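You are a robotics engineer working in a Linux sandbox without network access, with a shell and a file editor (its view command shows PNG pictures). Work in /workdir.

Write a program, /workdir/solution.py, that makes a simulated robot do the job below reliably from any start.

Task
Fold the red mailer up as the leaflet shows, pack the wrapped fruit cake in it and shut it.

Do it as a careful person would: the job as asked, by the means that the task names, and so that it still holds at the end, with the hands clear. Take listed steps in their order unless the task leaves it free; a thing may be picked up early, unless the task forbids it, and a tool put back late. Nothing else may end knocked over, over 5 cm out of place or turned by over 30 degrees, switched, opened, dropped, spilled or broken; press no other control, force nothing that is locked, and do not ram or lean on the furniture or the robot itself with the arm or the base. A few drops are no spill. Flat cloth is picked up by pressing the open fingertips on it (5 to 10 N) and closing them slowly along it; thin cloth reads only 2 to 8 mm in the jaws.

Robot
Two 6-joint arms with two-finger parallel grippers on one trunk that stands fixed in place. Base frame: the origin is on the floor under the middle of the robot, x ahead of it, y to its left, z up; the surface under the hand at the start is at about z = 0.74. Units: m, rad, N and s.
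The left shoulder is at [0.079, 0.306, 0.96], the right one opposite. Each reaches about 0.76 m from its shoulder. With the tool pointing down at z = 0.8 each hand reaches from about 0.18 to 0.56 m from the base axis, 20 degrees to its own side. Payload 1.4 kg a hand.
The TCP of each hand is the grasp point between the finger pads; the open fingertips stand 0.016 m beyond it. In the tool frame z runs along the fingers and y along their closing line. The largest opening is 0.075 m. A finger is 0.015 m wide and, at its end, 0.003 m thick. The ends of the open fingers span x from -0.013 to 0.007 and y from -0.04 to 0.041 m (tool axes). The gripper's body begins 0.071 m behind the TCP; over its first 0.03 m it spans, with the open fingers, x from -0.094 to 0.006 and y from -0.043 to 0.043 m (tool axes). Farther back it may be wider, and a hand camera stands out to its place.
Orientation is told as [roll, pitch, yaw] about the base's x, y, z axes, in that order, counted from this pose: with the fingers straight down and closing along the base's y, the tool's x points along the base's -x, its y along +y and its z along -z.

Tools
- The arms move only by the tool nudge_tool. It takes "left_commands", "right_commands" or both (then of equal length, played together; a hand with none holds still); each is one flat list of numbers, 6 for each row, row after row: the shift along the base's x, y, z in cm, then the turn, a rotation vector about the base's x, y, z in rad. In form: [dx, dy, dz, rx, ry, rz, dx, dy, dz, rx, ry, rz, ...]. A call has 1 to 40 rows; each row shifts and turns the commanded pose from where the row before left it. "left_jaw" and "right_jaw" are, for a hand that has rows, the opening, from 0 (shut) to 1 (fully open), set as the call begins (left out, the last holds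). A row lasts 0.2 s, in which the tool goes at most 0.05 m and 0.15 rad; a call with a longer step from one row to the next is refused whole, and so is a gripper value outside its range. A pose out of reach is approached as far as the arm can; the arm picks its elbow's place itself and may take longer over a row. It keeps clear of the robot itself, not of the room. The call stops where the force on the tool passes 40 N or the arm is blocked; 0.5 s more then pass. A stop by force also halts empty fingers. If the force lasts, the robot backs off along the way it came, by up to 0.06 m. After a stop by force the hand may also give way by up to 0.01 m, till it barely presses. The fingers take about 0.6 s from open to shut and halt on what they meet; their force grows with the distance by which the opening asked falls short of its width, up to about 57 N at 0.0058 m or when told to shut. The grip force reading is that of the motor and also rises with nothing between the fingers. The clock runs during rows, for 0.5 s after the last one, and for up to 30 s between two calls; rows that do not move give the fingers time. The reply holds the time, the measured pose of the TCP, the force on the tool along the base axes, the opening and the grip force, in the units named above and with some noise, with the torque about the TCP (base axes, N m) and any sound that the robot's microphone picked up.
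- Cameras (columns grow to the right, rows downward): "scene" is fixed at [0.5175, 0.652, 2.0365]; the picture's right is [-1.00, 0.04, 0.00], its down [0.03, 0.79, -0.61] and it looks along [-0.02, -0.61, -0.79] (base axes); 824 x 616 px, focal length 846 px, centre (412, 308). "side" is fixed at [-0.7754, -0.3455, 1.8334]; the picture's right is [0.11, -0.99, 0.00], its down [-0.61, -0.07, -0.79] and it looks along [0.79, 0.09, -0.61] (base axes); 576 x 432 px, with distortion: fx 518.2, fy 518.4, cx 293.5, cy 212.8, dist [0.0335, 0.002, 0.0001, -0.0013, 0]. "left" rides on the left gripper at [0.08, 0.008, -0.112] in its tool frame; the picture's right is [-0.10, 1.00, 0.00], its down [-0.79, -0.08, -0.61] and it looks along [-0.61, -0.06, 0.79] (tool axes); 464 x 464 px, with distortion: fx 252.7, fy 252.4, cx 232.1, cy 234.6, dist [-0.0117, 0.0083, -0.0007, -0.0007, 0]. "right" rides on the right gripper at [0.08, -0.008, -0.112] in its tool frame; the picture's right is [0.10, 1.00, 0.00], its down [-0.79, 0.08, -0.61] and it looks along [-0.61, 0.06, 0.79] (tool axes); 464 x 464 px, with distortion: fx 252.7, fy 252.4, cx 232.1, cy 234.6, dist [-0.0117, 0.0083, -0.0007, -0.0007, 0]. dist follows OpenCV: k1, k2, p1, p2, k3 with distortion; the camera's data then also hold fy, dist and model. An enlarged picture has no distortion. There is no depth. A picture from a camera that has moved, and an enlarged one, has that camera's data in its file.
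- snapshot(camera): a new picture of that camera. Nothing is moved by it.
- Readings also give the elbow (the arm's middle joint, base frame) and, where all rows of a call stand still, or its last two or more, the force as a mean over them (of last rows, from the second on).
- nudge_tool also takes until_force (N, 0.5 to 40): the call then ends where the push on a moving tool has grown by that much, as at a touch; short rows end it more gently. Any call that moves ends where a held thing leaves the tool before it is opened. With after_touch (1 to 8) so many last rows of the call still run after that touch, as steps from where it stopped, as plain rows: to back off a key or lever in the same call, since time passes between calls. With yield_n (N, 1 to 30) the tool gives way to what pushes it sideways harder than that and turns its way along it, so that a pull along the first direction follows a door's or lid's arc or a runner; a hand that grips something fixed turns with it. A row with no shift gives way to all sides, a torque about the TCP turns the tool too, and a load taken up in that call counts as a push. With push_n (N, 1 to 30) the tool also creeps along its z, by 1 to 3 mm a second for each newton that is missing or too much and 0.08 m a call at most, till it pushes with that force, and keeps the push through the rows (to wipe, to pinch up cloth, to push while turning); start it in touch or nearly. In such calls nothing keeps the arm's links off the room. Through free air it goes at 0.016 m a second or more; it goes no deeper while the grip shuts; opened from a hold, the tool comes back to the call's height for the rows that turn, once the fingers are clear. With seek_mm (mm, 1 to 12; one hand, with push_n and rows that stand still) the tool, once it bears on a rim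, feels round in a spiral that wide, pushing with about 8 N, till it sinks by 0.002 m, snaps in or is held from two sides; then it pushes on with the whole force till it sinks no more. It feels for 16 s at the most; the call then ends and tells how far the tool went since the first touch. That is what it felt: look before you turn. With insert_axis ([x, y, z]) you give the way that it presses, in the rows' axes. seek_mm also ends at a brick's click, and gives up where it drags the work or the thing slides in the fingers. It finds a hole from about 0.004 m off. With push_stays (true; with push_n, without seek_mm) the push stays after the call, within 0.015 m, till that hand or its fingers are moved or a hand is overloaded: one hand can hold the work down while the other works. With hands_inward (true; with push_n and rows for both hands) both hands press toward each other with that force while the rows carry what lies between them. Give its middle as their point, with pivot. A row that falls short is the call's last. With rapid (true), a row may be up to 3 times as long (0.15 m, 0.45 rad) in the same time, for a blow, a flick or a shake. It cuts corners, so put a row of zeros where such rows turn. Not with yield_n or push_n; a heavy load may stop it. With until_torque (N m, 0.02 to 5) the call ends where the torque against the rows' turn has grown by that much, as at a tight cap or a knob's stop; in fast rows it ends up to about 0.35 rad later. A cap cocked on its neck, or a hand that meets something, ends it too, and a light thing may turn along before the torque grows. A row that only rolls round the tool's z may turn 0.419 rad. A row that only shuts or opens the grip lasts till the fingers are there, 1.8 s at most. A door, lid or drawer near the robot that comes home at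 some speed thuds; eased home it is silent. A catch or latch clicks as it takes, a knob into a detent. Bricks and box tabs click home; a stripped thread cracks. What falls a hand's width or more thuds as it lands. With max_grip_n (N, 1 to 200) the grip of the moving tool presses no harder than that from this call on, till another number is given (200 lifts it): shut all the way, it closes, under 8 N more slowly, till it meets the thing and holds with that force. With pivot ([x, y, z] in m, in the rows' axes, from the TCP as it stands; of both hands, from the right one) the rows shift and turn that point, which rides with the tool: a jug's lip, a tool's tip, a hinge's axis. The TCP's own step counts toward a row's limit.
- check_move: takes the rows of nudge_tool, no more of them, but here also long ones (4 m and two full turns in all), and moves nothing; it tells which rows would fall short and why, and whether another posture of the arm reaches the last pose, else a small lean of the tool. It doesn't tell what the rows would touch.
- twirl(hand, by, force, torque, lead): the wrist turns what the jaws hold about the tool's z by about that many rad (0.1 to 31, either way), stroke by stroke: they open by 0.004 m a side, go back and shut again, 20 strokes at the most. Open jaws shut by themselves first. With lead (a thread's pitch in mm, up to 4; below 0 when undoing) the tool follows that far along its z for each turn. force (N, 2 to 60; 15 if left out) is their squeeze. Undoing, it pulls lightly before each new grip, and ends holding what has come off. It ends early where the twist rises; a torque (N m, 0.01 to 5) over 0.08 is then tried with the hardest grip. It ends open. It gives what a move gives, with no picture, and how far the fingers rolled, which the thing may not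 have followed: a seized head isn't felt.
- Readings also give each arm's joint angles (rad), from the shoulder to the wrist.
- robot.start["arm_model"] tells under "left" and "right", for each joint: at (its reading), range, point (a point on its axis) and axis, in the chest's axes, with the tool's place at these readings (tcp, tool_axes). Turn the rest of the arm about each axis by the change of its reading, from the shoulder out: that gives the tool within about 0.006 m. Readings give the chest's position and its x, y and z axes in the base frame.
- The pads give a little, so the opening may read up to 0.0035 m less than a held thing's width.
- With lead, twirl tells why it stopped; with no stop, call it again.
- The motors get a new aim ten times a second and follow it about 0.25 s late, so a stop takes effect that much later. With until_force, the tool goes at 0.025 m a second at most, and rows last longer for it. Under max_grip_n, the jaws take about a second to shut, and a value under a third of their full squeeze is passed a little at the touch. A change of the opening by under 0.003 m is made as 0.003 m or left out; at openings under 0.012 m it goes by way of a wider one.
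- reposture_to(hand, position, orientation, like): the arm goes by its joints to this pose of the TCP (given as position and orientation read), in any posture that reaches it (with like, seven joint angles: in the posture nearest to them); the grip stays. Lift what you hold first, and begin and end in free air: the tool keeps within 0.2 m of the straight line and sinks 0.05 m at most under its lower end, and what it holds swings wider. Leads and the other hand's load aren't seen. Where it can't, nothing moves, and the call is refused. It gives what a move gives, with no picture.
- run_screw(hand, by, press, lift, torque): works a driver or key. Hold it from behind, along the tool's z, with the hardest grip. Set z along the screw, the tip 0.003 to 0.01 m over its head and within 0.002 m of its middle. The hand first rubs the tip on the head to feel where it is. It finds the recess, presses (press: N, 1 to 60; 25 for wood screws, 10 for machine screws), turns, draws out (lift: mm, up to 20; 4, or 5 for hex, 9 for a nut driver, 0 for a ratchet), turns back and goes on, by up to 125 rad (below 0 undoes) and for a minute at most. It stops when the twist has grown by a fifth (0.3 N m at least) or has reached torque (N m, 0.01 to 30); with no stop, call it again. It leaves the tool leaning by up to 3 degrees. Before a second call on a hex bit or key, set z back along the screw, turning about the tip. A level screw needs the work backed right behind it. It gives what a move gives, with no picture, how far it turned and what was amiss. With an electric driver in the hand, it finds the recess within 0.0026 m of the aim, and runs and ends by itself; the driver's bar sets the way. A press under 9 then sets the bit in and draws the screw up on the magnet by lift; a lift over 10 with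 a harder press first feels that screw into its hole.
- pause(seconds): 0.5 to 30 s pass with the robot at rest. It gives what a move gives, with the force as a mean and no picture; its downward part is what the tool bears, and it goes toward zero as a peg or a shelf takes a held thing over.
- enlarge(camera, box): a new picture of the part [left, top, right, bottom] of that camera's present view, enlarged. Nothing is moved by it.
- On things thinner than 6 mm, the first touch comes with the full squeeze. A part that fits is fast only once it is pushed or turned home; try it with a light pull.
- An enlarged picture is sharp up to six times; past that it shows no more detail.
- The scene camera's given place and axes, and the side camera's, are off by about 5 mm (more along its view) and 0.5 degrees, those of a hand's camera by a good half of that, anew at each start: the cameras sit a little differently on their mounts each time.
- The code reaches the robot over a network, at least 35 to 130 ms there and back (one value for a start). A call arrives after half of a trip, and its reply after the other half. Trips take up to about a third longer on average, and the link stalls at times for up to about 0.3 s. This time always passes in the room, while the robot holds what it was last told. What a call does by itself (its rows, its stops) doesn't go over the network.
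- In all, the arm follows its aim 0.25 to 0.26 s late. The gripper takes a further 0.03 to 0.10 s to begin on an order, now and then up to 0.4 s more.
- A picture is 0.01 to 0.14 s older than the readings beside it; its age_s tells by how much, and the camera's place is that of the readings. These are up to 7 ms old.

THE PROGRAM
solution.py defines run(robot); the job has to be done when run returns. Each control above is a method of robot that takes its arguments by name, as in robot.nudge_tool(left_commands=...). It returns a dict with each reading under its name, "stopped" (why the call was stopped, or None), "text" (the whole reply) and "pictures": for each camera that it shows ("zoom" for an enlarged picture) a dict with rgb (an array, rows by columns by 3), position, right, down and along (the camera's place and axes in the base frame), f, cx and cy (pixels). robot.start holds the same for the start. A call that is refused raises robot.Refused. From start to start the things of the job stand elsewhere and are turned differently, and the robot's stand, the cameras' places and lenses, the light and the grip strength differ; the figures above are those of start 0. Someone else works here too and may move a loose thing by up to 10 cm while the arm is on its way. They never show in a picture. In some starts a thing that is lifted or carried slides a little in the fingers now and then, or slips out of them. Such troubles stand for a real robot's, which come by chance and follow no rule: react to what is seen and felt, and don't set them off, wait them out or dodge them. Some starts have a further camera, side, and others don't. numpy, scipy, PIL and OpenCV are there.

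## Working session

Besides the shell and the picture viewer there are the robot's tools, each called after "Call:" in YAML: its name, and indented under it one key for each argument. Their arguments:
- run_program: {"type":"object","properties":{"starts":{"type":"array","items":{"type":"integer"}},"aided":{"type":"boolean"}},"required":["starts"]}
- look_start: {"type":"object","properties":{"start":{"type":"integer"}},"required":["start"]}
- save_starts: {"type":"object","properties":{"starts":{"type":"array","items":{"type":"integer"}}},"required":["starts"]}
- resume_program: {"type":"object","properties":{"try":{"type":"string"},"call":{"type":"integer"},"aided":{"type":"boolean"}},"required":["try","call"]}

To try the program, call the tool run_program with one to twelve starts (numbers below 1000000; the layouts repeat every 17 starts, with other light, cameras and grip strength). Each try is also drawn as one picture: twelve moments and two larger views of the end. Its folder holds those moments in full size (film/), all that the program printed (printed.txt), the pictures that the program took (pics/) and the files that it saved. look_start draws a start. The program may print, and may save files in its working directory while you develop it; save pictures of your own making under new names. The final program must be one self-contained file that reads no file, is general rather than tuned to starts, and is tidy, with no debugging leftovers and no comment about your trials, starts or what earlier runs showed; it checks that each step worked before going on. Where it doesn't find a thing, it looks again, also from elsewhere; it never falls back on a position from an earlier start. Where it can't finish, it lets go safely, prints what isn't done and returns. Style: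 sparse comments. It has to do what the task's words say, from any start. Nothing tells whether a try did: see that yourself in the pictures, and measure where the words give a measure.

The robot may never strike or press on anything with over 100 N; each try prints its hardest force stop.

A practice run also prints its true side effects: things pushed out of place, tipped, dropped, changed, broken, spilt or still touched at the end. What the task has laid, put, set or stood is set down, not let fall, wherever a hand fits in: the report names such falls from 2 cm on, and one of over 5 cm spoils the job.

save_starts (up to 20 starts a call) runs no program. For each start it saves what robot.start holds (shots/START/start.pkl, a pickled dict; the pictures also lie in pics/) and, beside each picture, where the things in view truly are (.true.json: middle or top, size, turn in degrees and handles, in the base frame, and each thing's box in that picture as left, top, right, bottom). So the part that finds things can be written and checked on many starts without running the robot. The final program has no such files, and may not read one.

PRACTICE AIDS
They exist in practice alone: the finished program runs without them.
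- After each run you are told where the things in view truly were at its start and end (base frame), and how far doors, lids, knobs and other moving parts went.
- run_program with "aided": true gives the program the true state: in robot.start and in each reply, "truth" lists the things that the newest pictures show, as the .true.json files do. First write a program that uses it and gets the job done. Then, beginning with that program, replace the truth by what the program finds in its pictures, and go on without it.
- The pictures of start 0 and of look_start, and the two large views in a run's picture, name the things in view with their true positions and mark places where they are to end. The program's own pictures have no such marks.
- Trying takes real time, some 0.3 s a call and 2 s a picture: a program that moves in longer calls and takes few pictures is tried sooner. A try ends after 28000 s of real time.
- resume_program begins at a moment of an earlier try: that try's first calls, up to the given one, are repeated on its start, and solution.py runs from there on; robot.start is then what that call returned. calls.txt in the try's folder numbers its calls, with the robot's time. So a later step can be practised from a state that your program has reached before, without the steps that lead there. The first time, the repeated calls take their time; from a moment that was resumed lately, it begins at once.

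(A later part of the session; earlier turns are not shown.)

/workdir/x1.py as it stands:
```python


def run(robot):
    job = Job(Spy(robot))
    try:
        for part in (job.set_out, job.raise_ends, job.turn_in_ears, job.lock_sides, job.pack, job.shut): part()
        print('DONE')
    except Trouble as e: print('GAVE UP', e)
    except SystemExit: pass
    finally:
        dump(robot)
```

```bash
cd /workdir && cut -c1-200 runs/068_start2/printed.txt | head -150; ls -la runs/068_start2 | head -20
```

```text
cal 5/6 [367.7 -79.3 -29.9] true [370. -65. -27.] rms 0.75
cal 8/9 [366.7 -72.7 -28.8] true [370. -65. -27.] rms 0.70
   cake ('[633 150 18]', (6, 694, 1084), '[-2.3 -0.5 -0.5]')
room -46.5 99 [371 60 -28] [392 39 0] [392 48 0] right
> park_cake #28 t46
   cake ('[635 155 19]', (1, 97, 110), '[-0.8 4.0 0.8]')
   cake ('[635 155 19]', (1, 94, 106), '[-1.0 4.3 0.8]')
   shifted l[58 110 35] e[-2 0 3] F[-1 -1 -3] w55.0 box[-328 -128 -48]/0 cake[59 106 -21]/0
   left cake l[36 119 109] e[1 0 -1] F[1 0 0] w75.0
look #42 bad 0.000 [368 -74 -29] err [1.5 -1.1 -0.1]
   cake None
> slide #42 t70
   press l[466 113 1] e[-3 5 -2] F[1 0 14] w0.0
   press r[476 -275 0] e[-5 -2 -3] F[1 0 13] w0.0
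   dragged l[471 243 2] e[3 -1 -2] F[0 -4 10] w0.0 r[483 -147 1] e[-4 -10 -3] F[-1 -6 11] w0.0 box[373 33 -29]/0
look #52 bad 0.000 [372 35 -28] err [0.2 0.6 0.0]
   cake ('[652 279 -3]', (1, 91, 141), '[-3.2 4.7 -0.3]')
> slide #52 t88
   press l[465 222 2] e[-4 3 -2] F[-3 0 10] w0.0
   press r[484 -165 0] e[-5 -2 -3] F[1 1 11] w0.0
   dragged l[467 244 2] e[-2 0 -1] F[0 -4 9] w0.0 r[482 -141 1] e[-5 -4 -3] F[0 -4 9] w0.0 box[373 51 -29]/0
look #62 bad 0.000 [372 53 -28] err [-0.6 1.4 0.7]
   cake ('[651 281 -7]', (1, 95, 141), '[-4.6 6.8 -4.5]')
cal 16/16 [366.3 -71.8 -28.6] [369.1 52.0 -27.8] true [372.  59. -27.] rms 0.85
room -46.5 98 [371 60 -28] [392 39 0] [392 48 0] right
look #100 bad 0.000 [370 52 -28] err [1.2 -0.2 -0.1]
   cake ('[649 278 -8]', (1, 74, 126), '[0.5 -1.9 -6.2]')
> fold_front_wall 1 160 #100 t164
   press r[19 5 -5] e[-1 -10 -6] F[-1 -5 27] w0.0
   edge l[-124 82 -19] e[-1 4 -1] F[-8 2 6] w0.0
   arc l[-34 79 25] e[-18 1 1] F[-4 1 10] w0.0 Lfe=-9 Rfe=-9 fr=139
   off l[-77 79 49] e[0 1 0] F[0 -1 0] w0.0 Lfe=-1 Rfe=-1 fr=83
   front done l[-76 80 109] e[2 2 -1] F[1 1 0] w0.0 r[22 14 107] e[2 -1 -3] F[-1 -1 -1] w0.0
look #112 bad 0.000 [372 53 -28] err [2.1 0.6 -0.5] fr=87(83)
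   cake ('[652 275 -2]', (1, 90, 136), '[3.2 -4.8 -0.7]')
> slide #112 t200
   carried l[-51 3 25] e[0 1 -1] F[-1 0 0] w2.2 box[25 -5 28]/1
   let go l[-65 10 96] e[1 0 -3] F[0 0 -1] w28.3
look #122 bad 0.000 [392 37 -1] err [0.5 0.7 -0.7] fr=88(82)
   cake ('[650 278 -6]', (1, 114, 159), '[2.1 -2.2 -4.0]')
> lift_back_wall -1 #122 t214
   tilt l[-65 53 46] e[0 4 -2] F[1 -1 0] w2.2 box[-2 3 0]/7 fr=80
   under r[283 -70 15] e[3 -2 -1] F[-4 -1 1] w0.0 box[-2 11 3]/7
   lowered l[-68 50 26] e[-3 5 0] F[-1 4 2] w2.2 box[-1 7 4]/3 fr=85
   pinned l[-68 44 1] e[-4 -1 -1] F[-1 -2 24] w61.4 box[-2 9 5]/0 fr=83
   TROUBLE arc an arm fell short of its aim r[44 -56 198] e[0 0 0] F[-1 -1 -1] w0.0 <right hand out of reach, approached as far as the arm can: row 18 (row 18: the arm would meet the other arm; short 
Trying again: an arm fell short of its aim
look #138 bad 0.000 [390 46 4] err [0.1 -0.9 -0.7] fr=88(83) ba=2(0) li=-3(0)
   cake ('[649 278 -2]', (1, 109, 157), '[0.4 -2.1 -0.6]')
> lift_back_wall -1 #138 t248
   tilt l[-66 51 49] e[-2 1 0] F[1 -1 0] w2.2 box[-3 3 1]/7 fr=80
   under r[283 -72 18] e[3 -4 2] F[-3 -2 1] w0.0 box[-3 10 3]/7
   lowered l[-69 49 27] e[-5 4 1] F[-2 2 1] w2.2 box[-4 8 3]/3 fr=86
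   pinned l[-69 41 1] e[-5 -4 -1] F[-1 -1 22] w61.9 box[-3 9 4]/0 fr=83
   TROUBLE arc an arm fell short of its aim r[40 -54 197] e[0 0 0] F[-2 -1 0] w0.0 <right hand out of reach, approached as far as the arm can: row 18 (row 18: the arm would meet the other arm; short b
Trying again: an arm fell short of its aim
look #154 bad 0.000 [386 55 7] err [-0.5 0.3 -0.4] fr=89(83) ba=2(0) li=-4(0)
   cake ('[647 278 -11]', (1, 116, 172), '[-1.1 -1.7 -9.6]')
> lift_back_wall -1 #154 t281
   tilt l[-64 49 47] e[0 0 -1] F[0 -1 0] w2.2 box[-1 4 0]/7 fr=80
   under r[285 -68 22] e[5 0 6] F[-3 -2 2] w0.0 box[-3 11 2]/6
   lowered l[-66 47 27] e[-1 2 1] F[0 3 2] w2.2 box[1 8 2]/5 fr=87
   pinned l[-68 42 1] e[-4 -3 -1] F[-1 -1 21] w61.4 box[1 9 3]/0 fr=83 ba=5 li=4
   TROUBLE arc an arm fell short of its aim r[33 -54 199] e[0 0 0] F[2 1 1] w0.0 box[5 12 6]/0 ba=1 li=-1 <right hand out of reach, approached as far as the arm can: row 19 (row 19: the arm would meet
Trying again: an arm fell short of its aim
look #170 bad 0.000 [389 68 13] err [-0.6 0.2 0.1] fr=88(82) ba=3(1) li=-5(-1)
   cake ('[652 281 -3]', (1, 113, 156), '[1.6 -0.5 -1.7]')
> park_cake #170 t315
   cake ('[652 278 -3]', (1, 91, 120), '[1.5 -2.7 -1.0]')
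   shifted l[18 0 33] e[-2 0 1] F[-2 0 -3] w55.0 cake[16 3 1]/0
   left cake l[-8 -1 110] e[-1 -1 0] F[2 -1 0] w75.0 cake[12 2 1]/0
look #182 bad 0.000 [389 66 13] err [-0.8 -1.3 -0.0] fr=89(82)
   cake ('[665 279 -2]', (1, 91, 155), '[0.9 -1.0 -0.3]')
> slide #182 t337
   carried l[-57 26 27] e[0 0 1] F[-1 1 0] w2.2 box[-3 -26 -12]/1
   let go l[-64 43 99] e[-1 2 0] F[0 -1 -1] w28.3
look #192 bad 0.000 [393 40 1] err [1.2 -0.8 -0.5] fr=87(81)
   cake ('[668 276 -4]', (1, 98, 150), '[3.4 -3.7 -1.9]')
> lift_back_wall -1 #192 t351
   tilt l[-67 50 49] e[-1 1 0] F[0 0 0] w2.2 box[-3 4 0]/7 fr=78 Lo=2 ba=2
   under r[282 -72 16] e[2 -4 0] F[-4 -1 1] w0.0 box[-4 11 2]/7
   lowered l[-69 49 27] e[-4 4 2] F[-1 3 0] w2.2 box[-3 10 2]/1 fr=82 ba=4 li=1
   pinned l[-71 43 1] e[-7 -2 -1] F[0 -1 22] w61.8 Lo=0
   TROUBLE arc an arm fell short of its aim r[49 -60 197] e[0 0 0] F[0 -3 0] w0.0 box[2 16 7]/0 ba=95 li=8 <right hand out of reach, approached as far as the arm can: row 18 (row 18: the arm would mee
Trying again: an arm fell short of its aim
look #208 bad 0.000 [395 57 8] err [0.1 1.0 -0.5] ba=40(40) li=1(0)
   cake None
> crease_back_wall 1 150 #208 t384
   press r[-2 -209 -2] e[-2 -4 -3] F[3 1 20] w0.0 ba=40 li=0
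   under l[252 58 105] e[0 3 2] F[-2 4 1] w0.0 box[0 -1 1]/4 Ro=2
   arc l[-48 54 140] e[-9 -1 1] F[-1 1 1] w0.0 box[0 -1 1]/0 Ro=0 ba=125 li=7
   slid l[26 54 48] e[-12 -1 0] F[-2 0 3] w0.0 ba=131 li=2
   pressed l[16 53 37] e[-3 -2 6] F[1 1 20] w0.0 Rbe=-9 ba=142 Lbe=-8
   off l[116 52 195] e[-2 -3 0] F[-1 0 -1] w0.0 box[-4 0 1]/0 Rbe=-13 ba=88 Lbe=-13
look #223 bad 0.000 [393 55 8] err [2.2 -0.4 0.3] ba=81(88) li=13(2) Lbe=-1(-13) Rbe=0(-13)
   cake ('[665 275 -14]', (1, 110, 183), '[0.3 -4.5 -12.3]')
> fold_ears -1 1 #223 t432
   press l[-18 63 2] e[-8 1 -2] F[-3 2 13] w0.0
   at ear r[97 -140 31] e[-2 1 3] F[0 0 1] w0.0
   ear r[59 -94 38] e[19 -17 3] F[1 -10 2] w0.0 box[-5 11 -2]/0 Ro=-2 Rbe=47 ba=94 li=-1
   off r[3 -176 79] e[1 0 3] F[1 -1 -1] w0.0 box[-16 8 -8]/0 Ro=0 Rbe=25 ba=87
   at ear r[-100 -140 38] e[-1 1 4] F[0 0 1] w0.0
   ear r[-51 -74 40] e[-8 3 1] F[-1 -1 0] w0.0
   off r[-44 -136 113] e[0 0 0] F[-1 -1 -2] w0.0
look #238 bad 0.000 [379 60 0] err [1.6 0.6 0.2] fr=87(81) ba=86(87) Rfe=0(-2) Rbe=3(25)
   cake ('[669 277 -3]', (1, 98, 155), '[4.1 -2.8 -1.0]')
> fold_ears -1 1 #238 t479
   press l[-19 62 2] e[-9 0 -2] F[-1 1 16] w0.0
   at ear r[90 -142 31] e[1 -1 4] F[0 -1 1] w0.0
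   ear r[43 -76 38] e[2 0 3] F[-1 0 1] w0.0 Rbe=139 ba=70
   off r[4 -175 81] e[1 1 3] F[1 1 0] w0.0 Rbe=81
   at ear r[-100 -140 37] e[0 1 3] F[0 1 0] w0.0
   ear r[-49 -76 40] e[-5 0 1] F[1 -2 0] w0.0 box[-1 -1 0]/0 Rfe=149 fr=73
   off r[-45 -135 113] e[-1 0 0] F[1 0 0] w0.0 Rfe=88
look #253 bad 0.000 [380 59 0] err [1.4 -0.7 0.2] fr=78(72) ba=68(70) Rfe=93(88) Rbe=85(81)
   cake None
> fold_ears 1 1 #253 t526
   press r[-2 -211 -2] e[-2 -6 -3] F[1 1 16] w0.0
   at ear l[106 139 25] e[-1 -2 2] F[1 1 -1] w0.0
   ear l[69 89 43] e[16 13 4] F[0 10 3] w0.0 box[-2 -12 -1]/0 ba=92 Lbe=58
   off l[13 175 84] e[-2 -1 -1] F[1 0 -1] w0.0 box[-19 -13 3]/0 Lbe=32
   at ear l[-120 138 33] e[-15 -3 1] F[-5 1 6] w0.0 box[-18 -14 3]/2 Lfe=-6 Ro=-8 Rr=3 fr=59 Ri=4 Lo=2
   ear l[-55 75 40] e[-5 -1 0] F[2 1 0] w0.0 box[-4 -15 0]/0 Lfe=134 Ro=0 Rr=0 fr=68 Ri=0 ba=87
   off l[-51 136 115] e[-1 1 -2] F[0 0 -2] w0.0 Lfe=79
look #268 bad 0.000 [377 47 0] err [1.9 0.5 -0.5] fr=74(69) ba=88(87) Lfe=83(79) Lbe=85(32)
   cake ('[666 279 -8]', (1, 100, 155), '[2.1 -0.9 -5.8]')
> fold_ears 1 1 #268 t574
   press r[-2 -210 -2] e[-2 -5 -3] F[1 0 16] w0.0 box[-2 -1 0]/0 Lo=0
   at ear l[87 139 30] e[-1 -2 3] F[0 0 1] w0.0
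   ear l[41 75 36] e[1 -1 2] F[0 1 -1] w0.0 ba=75 Lbe=137
   off l[-2 172 75] e[-4 -4 -1] F[0 0 0] w0.0 Lbe=80
look #279 bad 0.000 [377 46 0] err [1.6 -0.7 -0.4] fr=73(69) ba=76(75) Lfe=81(79) Lbe=85(80)
   cake None
> square_walls 1 0 #279 t606
   press r[-2 -211 -2] e[-2 -6 -2] F[1 0 18] w0.0
   squared l[-64 79 44] e[2 -1 -1] F[-1 0 -1] w0.0 fr=92
   behind l[154 52 183] e[-1 -3 -1] F[0 0 0] w0.0 fr=83 ba=76
   squared l[41 54 193] e[1 -1 -1] F[1 0 0] w0.0 ba=92 li=10 fl=2
   off l[139 189 189] e[-1 -1 0] F[-2 0 -1] w0.0 ba=88 li=2
look #293 bad 0.000 [377 48 0] err [1.5 0.7 -0.5] fr=88(83) ba=90(88)
   cake ('[666 278 -3]', (1, 108, 161), '[1.5 -1.6 -1.3]')
> crease_side 1 #293 t640
   upright l[-63 66 25] e[-1 -2 0] F[-1 0 4] w1.9 fr=90
   rolled l[-62 112 48] e[0 -1 0] F[0 0 4] w1.9 box[0 60 0]/63 Lfe=88 Lo=63 ba=84 Lbe=85
   back l[-62 67 27] e[0 -1 1] F[-1 1 1] w2.1 box[-1 -1 0]/0 Lfe=84 Lo=31 Lbe=80
   let go l[-64 52 97] e[-3 -1 -2] F[0 0 -2] w28.0 Lfe=79 fr=83
look #306 bad 0.000 [378 48 -1] err [1.5 1.9 -0.9] Lo=33(31)
   cake None
> roll_side 1 #306 t671
   press r[-17 -66 1] e[-7 -4 -3] F[-1 -1 12] w0.0
total 31556
drwxr-xr-x  4 agent agent     4096 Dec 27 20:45 .
drwxr-xr-x 72 agent agent     4096 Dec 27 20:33 ..
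-rw-r--r--  1 agent agent     8368 Jan  1  1970 calls.txt
drwxr-xr-x  2 agent agent     4096 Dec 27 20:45 film
-rw-r--r--  1 agent agent  1462231 Jan  1  1970 film.png
-rw-r--r--  1 agent agent 30719835 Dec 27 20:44 log.pkl
drwxr-xr-x  2 agent agent    12288 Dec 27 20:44 pics
-rw-r--r--  1 agent agent    14299 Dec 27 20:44 printed.txt
-rw-r--r--  1 agent agent    76867 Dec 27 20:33 solution.py
```

```bash
cd /workdir && wc -l k1.py f1.py p1.py p2.py p3.py f2.py p4.py j1.py dev.py x1.py && cat k1.py
```

```text
  310 k1.py
  358 f1.py
  133 p1.py
   88 p2.py
  149 p3.py
  123 f2.py
  128 p4.py
  182 j1.py
   87 dev.py
   11 x1.py
 1569 total
"""Folds the red mailer, packs the fruit cake and shuts the lid.

Hand poses are those of the fingertips, in mm and degrees, in the mailer's frame:
origin on the table under the middle of its floor, x toward the lid, y to the left.
"""
from contextlib import suppress
from itertools import takewhile

import cv2
import numpy as np
from scipy import ndimage
from scipy.optimize import least_squares
from scipy.spatial.transform import Rotation

LEFT, RIGHT = 1, -1
SIDES = (LEFT, RIGHT)
NAME = {LEFT: 'left', RIGHT: 'right'}
JOINTS = [0, 1, 3, 4, 5, 6]
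STIFFNESS = np.array([250, 300, 350, 22, 14, 10.0])
ARM_ERRORS = np.r_[np.radians([3] * 6), 2, 2, 2, np.radians([0.4] * 3), 3, 3, 3, np.radians([0.3] * 3), 0.007]
STRETCHED = np.array([0, 0, np.pi / 2, 0, np.pi / 2, 0])
DOWN = np.diag([-1.0, 1, -1])
X, Y, Z = np.eye(3)
TIP = 16.0
JAWS = 75.0
TABLE = 740.0
BASE = np.zeros(3)
SHIFT = 0.5


class Trouble(Exception):
    pass


def rot(vector):
    return cv2.Rodrigues(np.array(vector, float))[0]


def turn(axis, degrees):
    return rot(np.asarray(axis) * np.radians(degrees))


def rotvec(matrix):
    return Rotation.from_matrix(matrix).as_rotvec()


def heading(degrees):
    return turn(Z, degrees)[:, 0]


def hand(side, boom, lean=0.0, toward=90.0):
    """Tool axes with the camera boom at an azimuth and the hand leaning toward another; mirrored for RIGHT."""
    return turn(heading(side * toward + 90), lean) @ turn(Z, side * boom - 180) @ DOWN


def at(side, x, y, z):
    return np.array([x, side * y, z], float)


def unit(vector):
    return np.asarray(vector, float) / np.linalg.norm(vector)


def push(force, offset):
    """The wrench of a force that the hand exerts at an offset from its fingertips."""
    return np.r_[force, np.cross(np.asarray(offset) / 1000, force)]


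def picture_axes(picture):
    return Rotation.from_matrix(np.array([picture[k] for k in ('right', 'down', 'along')]).T).as_matrix()


class Arm:
    """Kinematics in the base frame (mm), with the joint offsets that the calibration finds."""

    def __init__(self, start, side):
        model, chest = start['arm_model'][NAME[side]], np.array(start['chest position'])
        axes = np.array(model['axis'])[JOINTS]
        self.zero = np.array(model['at'])[JOINTS]
        self.limits = np.array(model['range'])[JOINTS]
        self.points = (np.array(model['point'])[JOINTS] + chest) * 1000
        self.axes = axes / np.linalg.norm(axes, axis=1)[:, None]
        self.tcp = (np.array(model['tcp']) + chest) * 1000
        self.tool = Rotation.from_matrix(np.array(model['tool_axes']).T).as_matrix()
        picture = start['pictures'][NAME[side]]
        self.eye = self.tool.T @ (np.array(picture['position']) * 1000 - self.tcp) - TIP * Z
        self.gaze = self.tool.T @ picture_axes(picture)
        self.tcp, self.tool, self.points, self.axes = self.chain(STRETCHED)
        self.zero = STRETCHED
        self.correct(np.zeros(len(ARM_ERRORS)))

    def correct(self, errors):
        self.errors = errors
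        self.offsets, self.shift, tilt, self.mount, twist, (self.depth,) = np.split(errors * ARM_ERRORS, [6, 9, 12, 15, 18])
        self.tilt, self.twist = rot(tilt), rot(twist)

    def chain(self, q):
        R, t, points, axes = np.eye(3), np.zeros(3), [], []
        for point, axis, angle in zip(self.points, self.axes, q - self.zero):
            point, axis = R @ point + t, R @ axis
            points.append(point)
            axes.append(axis)
            step = rot(axis * angle)
            R, t = step @ R, step @ (t - point) + point
        return R @ self.tcp + t, R @ self.tool, np.array(points), np.array(axes)

    def pose(self, readings):
        """Where the fingertips truly are, and the tool's axes."""
        tcp, R = self.chain(readings + self.offsets)[:2]
        return self.points[0] + self.shift + self.tilt @ (tcp + TIP * R[:, 2] - self.points[0]), self.tilt @ R

    def camera(self, readings):
        tip, R = self.pose(readings)
        return tip + R @ (self.eye + self.mount), R @ self.twist @ self.gaze

    def give(self, q, wrench):
        """How far the soft joints yield while the fingertips exert a wrench."""
        tcp, R, points, axes = self.chain(q)
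        return (np.cross(axes, (tcp + TIP * R[:, 2] - points) / 1000) @ wrench[:3] + axes @ wrench[3:]) / STIFFNESS

    def posture(self, tip, R):
        """Joint angles that put the fingertips there, or None."""
        P, sign = self.points, np.sign(self.axes.sum(1))
        knuckle = np.array([P[4, 0], P[0, 1], P[5, 2]])
        whole = R @ self.tool.T
        wrist = tip - R[:, 2] * TIP - whole @ (self.tcp - knuckle) - P[0]
        swing = np.arctan2(wrist[1], wrist[0])
        pitch, yaw, roll = Rotation.from_matrix(rot(-swing * Z) @ whole).as_euler('YZX')
        upper, fore, last = (complex(v[2], v[0]) for v in (P[2] - P[1], P[3] - P[2], knuckle - P[3]))
        span = complex(wrist[2] + P[0, 2] - P[1, 2], np.hypot(*wrist[:2]) + P[0, 0] - P[1, 0]) - last * np.exp(1j * pitch)
        cosine = (abs(span) ** 2 - abs(upper) ** 2 - abs(fore) ** 2) / (2 * abs(upper) * abs(fore))
        if abs(cosine) > 0.985:
            return None
        elbow = np.arccos(cosine) - np.angle(fore / upper)
        shoulder = np.angle(span / (upper + fore * np.exp(1j * elbow)))
        return sign * [swing, shoulder, elbow, (pitch - shoulder - elbow + np.pi) % (2 * np.pi) - np.pi, yaw, roll] + STRETCHED

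    def solve(self, tip, R):
        """The readings at which the fingertips are truly there, or None."""
        q = self.posture(self.points[0] + (tip - self.shift - self.points[0]) @ self.tilt, self.tilt.T @ R)
        return q - self.offsets if q is not None and self.margin(q - self.offsets) > 0.03 else None

    def joints_of(self, picture):
        R = picture_axes(picture) @ self.gaze.T
        return self.posture(np.array(picture['position']) * 1000 - R @ self.eye, R)

    def margin(self, q):
        return min((q - self.limits[:, 0]).min(), (self.limits[:, 1] - q).min())


def mirrored(points):
    return [(x, -y) for x, y in points]


def symmetric(points):
    return points + mirrored(points)[::-1]


def blank():
    """The panels of the die-cut card: parent, a point of the crease, the crease's axis, outline."""
    panels = {
        'floor': (None, (0, 0), Z, symmetric([(-61.5, 108.2), (61.5, 108.2)])),
        'front': ('floor', (-61.5, 0), Y, symmetric([(-114, 3), (-118, 9), (-124, 10.6), (-124, 105), (-61.5, 105)])),
        'back': ('floor', (61.5, 0), -Y, symmetric([(61.5, 105), (124.6, 105)])),
        'lid': ('back', (124.6, 0), -Y, symmetric([(124.6, 96.6), (243.6, 96.6)])),
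        'flap': ('lid', (243.6, 0), -Y, symmetric([(243.6, 91.6), (277, 91.6), (286, 90), (293, 85), (297.5, 78), (299, 70)])),
    }
    ear = [(64.3, 105), (64.3, 157), (68, 161), (106.5, 161), (120.3, 136), (122, 105)]
    inner = [(58.7, 178), (55.8, 237.5), (44, 237.5), (42, 240.5), (22, 240.5), (20, 237.5)]
    wing = [(127, 96.6), (128, 104), (133, 115), (143, 126), (158, 138), (177, 149.7), (218, 149.7), (236.5, 96.6)]
    for s in SIDES:
        for name, parent, crease, outline in (
                ('front ear', 'front', 105, [(-x, y) for x, y in ear]),
                ('back ear', 'back', 105, ear),
                ('outer', 'floor', 108.2, [(-62.7, 108.2), (-62.7, 171.3), (62.7, 171.3), (62.7, 108.2)]),
                ('rim', ('outer', s), 171.3, [(-58.7, 171.3), (-58.7, 178), (58.7, 178), (58.7, 171.3)]),
                ('inner', ('rim', s), 178, inner + [(-x, y) for x, y in inner[::-1]]),
                ('wing', 'lid', 96.6, wing)):
            panels[name, s] = (parent, (0, s * crease), s * X, outline if s > 0 else mirrored(outline))
    return panels


PANELS = blank()
CARD = 3.0


def placement(panel, angles):
    """Rotation and shift that take a point of the flat card to where the folds have brought it."""
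    parent, crease, axis, _ = PANELS[panel]
    if parent is None:
        return np.eye(3), np.zeros(3)
    R, t = placement(parent, angles)
    fold, crease = turn(axis, angles.get(panel, 0)), np.r_[crease, CARD / 2]
    return R @ fold, R @ (crease - fold @ crease) + t


def on(panel, point, angles):
    R, t = placement(panel, angles)
    return np.asarray(point, float) @ R.T + t


class Hands:
    """Moves both hands along paths given in the mailer's frame."""

    def __init__(self, robot, start):
        self.robot, self.reply, self.clicks = robot, robot.start, 0
        self.angles = dict.fromkeys(PANELS, 0.0)
        self.arms = {s: Arm(start, s) for s in SIDES}
        self.origin, self.axes = TABLE * Z, np.eye(3)
        self.sync()

    def read(self, side, what):
        return self.reply[f'{NAME[side]}_{what}']

    def joints(self, side):
        return np.array(self.read(side, 'joint angles'))[JOINTS]

    def opening(self, side):
        return self.read(side, 'opening') * 1000

    def tip(self, side):
        tip, R = self.arms[side].pose(self.joints(side))
        return self.axes.T @ (tip - self.origin), self.axes.T @ R

    def sync(self):
        self.sent = {s: (np.array(self.read(s, 'position')) * 1000,
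                         Rotation.from_euler('xyz', self.read(s, 'orientation')).as_matrix() @ DOWN) for s in SIDES}
        self.aim_here()

    def aim_here(self):
        self.aim = {s: (*self.tip(s), np.zeros(6)) for s in SIDES}

    def set_frame(self, pose):
        origin, axes = np.r_[pose[:2], TABLE], turn(Z, pose[2])
        change, shift = axes.T @ self.axes, axes.T @ (self.origin - origin)
        self.aim = {s: (change @ p + shift, change @ R, np.r_[change @ w[:3], change @ w[3:]])
                    for s, (p, R, w) in self.aim.items()}
        self.origin, self.axes = origin, axes

    def solve(self, side, point, R, slack=0):
        """Joint readings for a pose, or None; the hand may turn by the slack to get there."""
        arm, point = self.arms[side], self.origin + self.axes @ point
        across = unit(np.cross(point - arm.points[0], Z))
        turns = ((0, Z), *((sign * angle, axis) for angle in range(2, slack + 1, 2)
                           for axis in (across, np.cross(across, Z), Z) for sign in (1, -1)))
        found = (arm.solve(point, turn(axis, angle) @ self.axes @ R) for angle, axis in turns)
        return next((q for q in found if q is not None), None)

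    def reaches(self, side, *path):
        """Whether the arm gets to all these poses, and a little beyond."""
        beyond = self.origin - self.arms[side].points[0]
        return all(self.solve(side, point + spare * unit(point + beyond @ self.axes), R) is not None
                   for point, R in path for spare in (0, 6))

    def postures(self, side, start, goal, count):
        """Joint angles along a straight move, or along a move by the joints where that leaves the arm's reach."""
        (p0, R0), (p, R) = start, goal
        spin, shares = rotvec(R @ R0.T), np.arange(count + 1) / count
        angles = [self.solve(side, p0 + f * (p - p0), rot(f * spin) @ R0, 18) for f in shares]
        if angles[-1] is None:
            raise Trouble(f'the {NAME[side]} hand cannot reach {np.round(p)}')
        if any(q is None for q in angles[1:]):
            first = self.joints(side) if angles[0] is None else angles[0]
            angles = [first + f * (angles[-1] - first) for f in shares]
        return zip(shares[1:], angles[1:])

    def rows(self, side, path, step):
        arm, rows, sent, (p0, R0, w0) = self.arms[side], [], self.sent[side], self.aim[side]
        for p, R, *wrench in path:
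            p, R = p0 if p is None else np.array(p, float), R0 if R is None else R
            w = np.r_[wrench[0], 0, 0, 0][:6] if wrench else np.zeros(6)
            count = int(max(np.linalg.norm(p - p0) / step, np.linalg.norm(rotvec(R @ R0.T)) / min(0.13, step / 120),
                            np.linalg.norm((w - w0)[:3]) / 5)) + 1
            for f, q in self.postures(side, (p0, R0), (p, R), count):
                load = ((w0 + f * (w - w0)).reshape(2, 3) @ self.axes.T).ravel()
                new = arm.chain(q + arm.give(q, load))[:2]
                row = np.r_[(new[0] - sent[0]) / 10, rotvec(new[1] @ sent[1].T)]
                parts = int(max(np.linalg.norm(row[:3]) / 4.9, np.linalg.norm(row[3:]) / 0.148)) + 1
                rows += [(row / parts).tolist()] * parts
                sent = new
            p0, R0, w0 = p, R, w
        return rows, sent, (p0, R0, w0)

    def move(self, paths, step=40, hold=0, jaws=None, force=200, carrying=False):
        """Runs a path of (point, axes[, wrench]) for one hand or both; None keeps the point or axes."""
        plans = {s: self.rows(s, path, step) for s, path in paths.items()}
        count = max(len(plan[0]) for plan in plans.values()) + hold
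        options = {} if jaws is None else {'max_grip_n': force, **{f'{NAME[s]}_jaw': jaws / JAWS for s in paths}}
        for s, (_, sent, aim) in plans.items():
            self.sent[s], self.aim[s] = sent, aim
        for first in range(0, count, 40):
            for s, (rows, _, _) in plans.items():
                options[f'{NAME[s]}_commands'] = sum((rows + [[0.0] * 6] * count)[first:min(count, first + 40)], [])
            self.reply, options = self.robot.nudge_tool(**options), {}
            self.clicks += self.reply['text'].count('click')
            if self.reply['stopped'] or 'out of reach' in self.reply['text']:
                aims = dict(self.aim)
                self.sync()
                if 'left the tool' in self.reply['text'] and not carrying:
                    return self.move({s: [aims[s]] for s in SIDES}, step=10, hold=hold, carrying=True)
                raise Trouble(self.reply['stopped'] or 'an arm fell short of its aim')

    def go(self, side, *path, **options):
        self.move({side: path}, **options)

    def grip(self, side, opening, force=200, hold=4):
        self.go(side, self.aim[side], jaws=opening, force=force, hold=hold)

    def wait(self, seconds):
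        self.reply = self.robot.pause(seconds=seconds)
```

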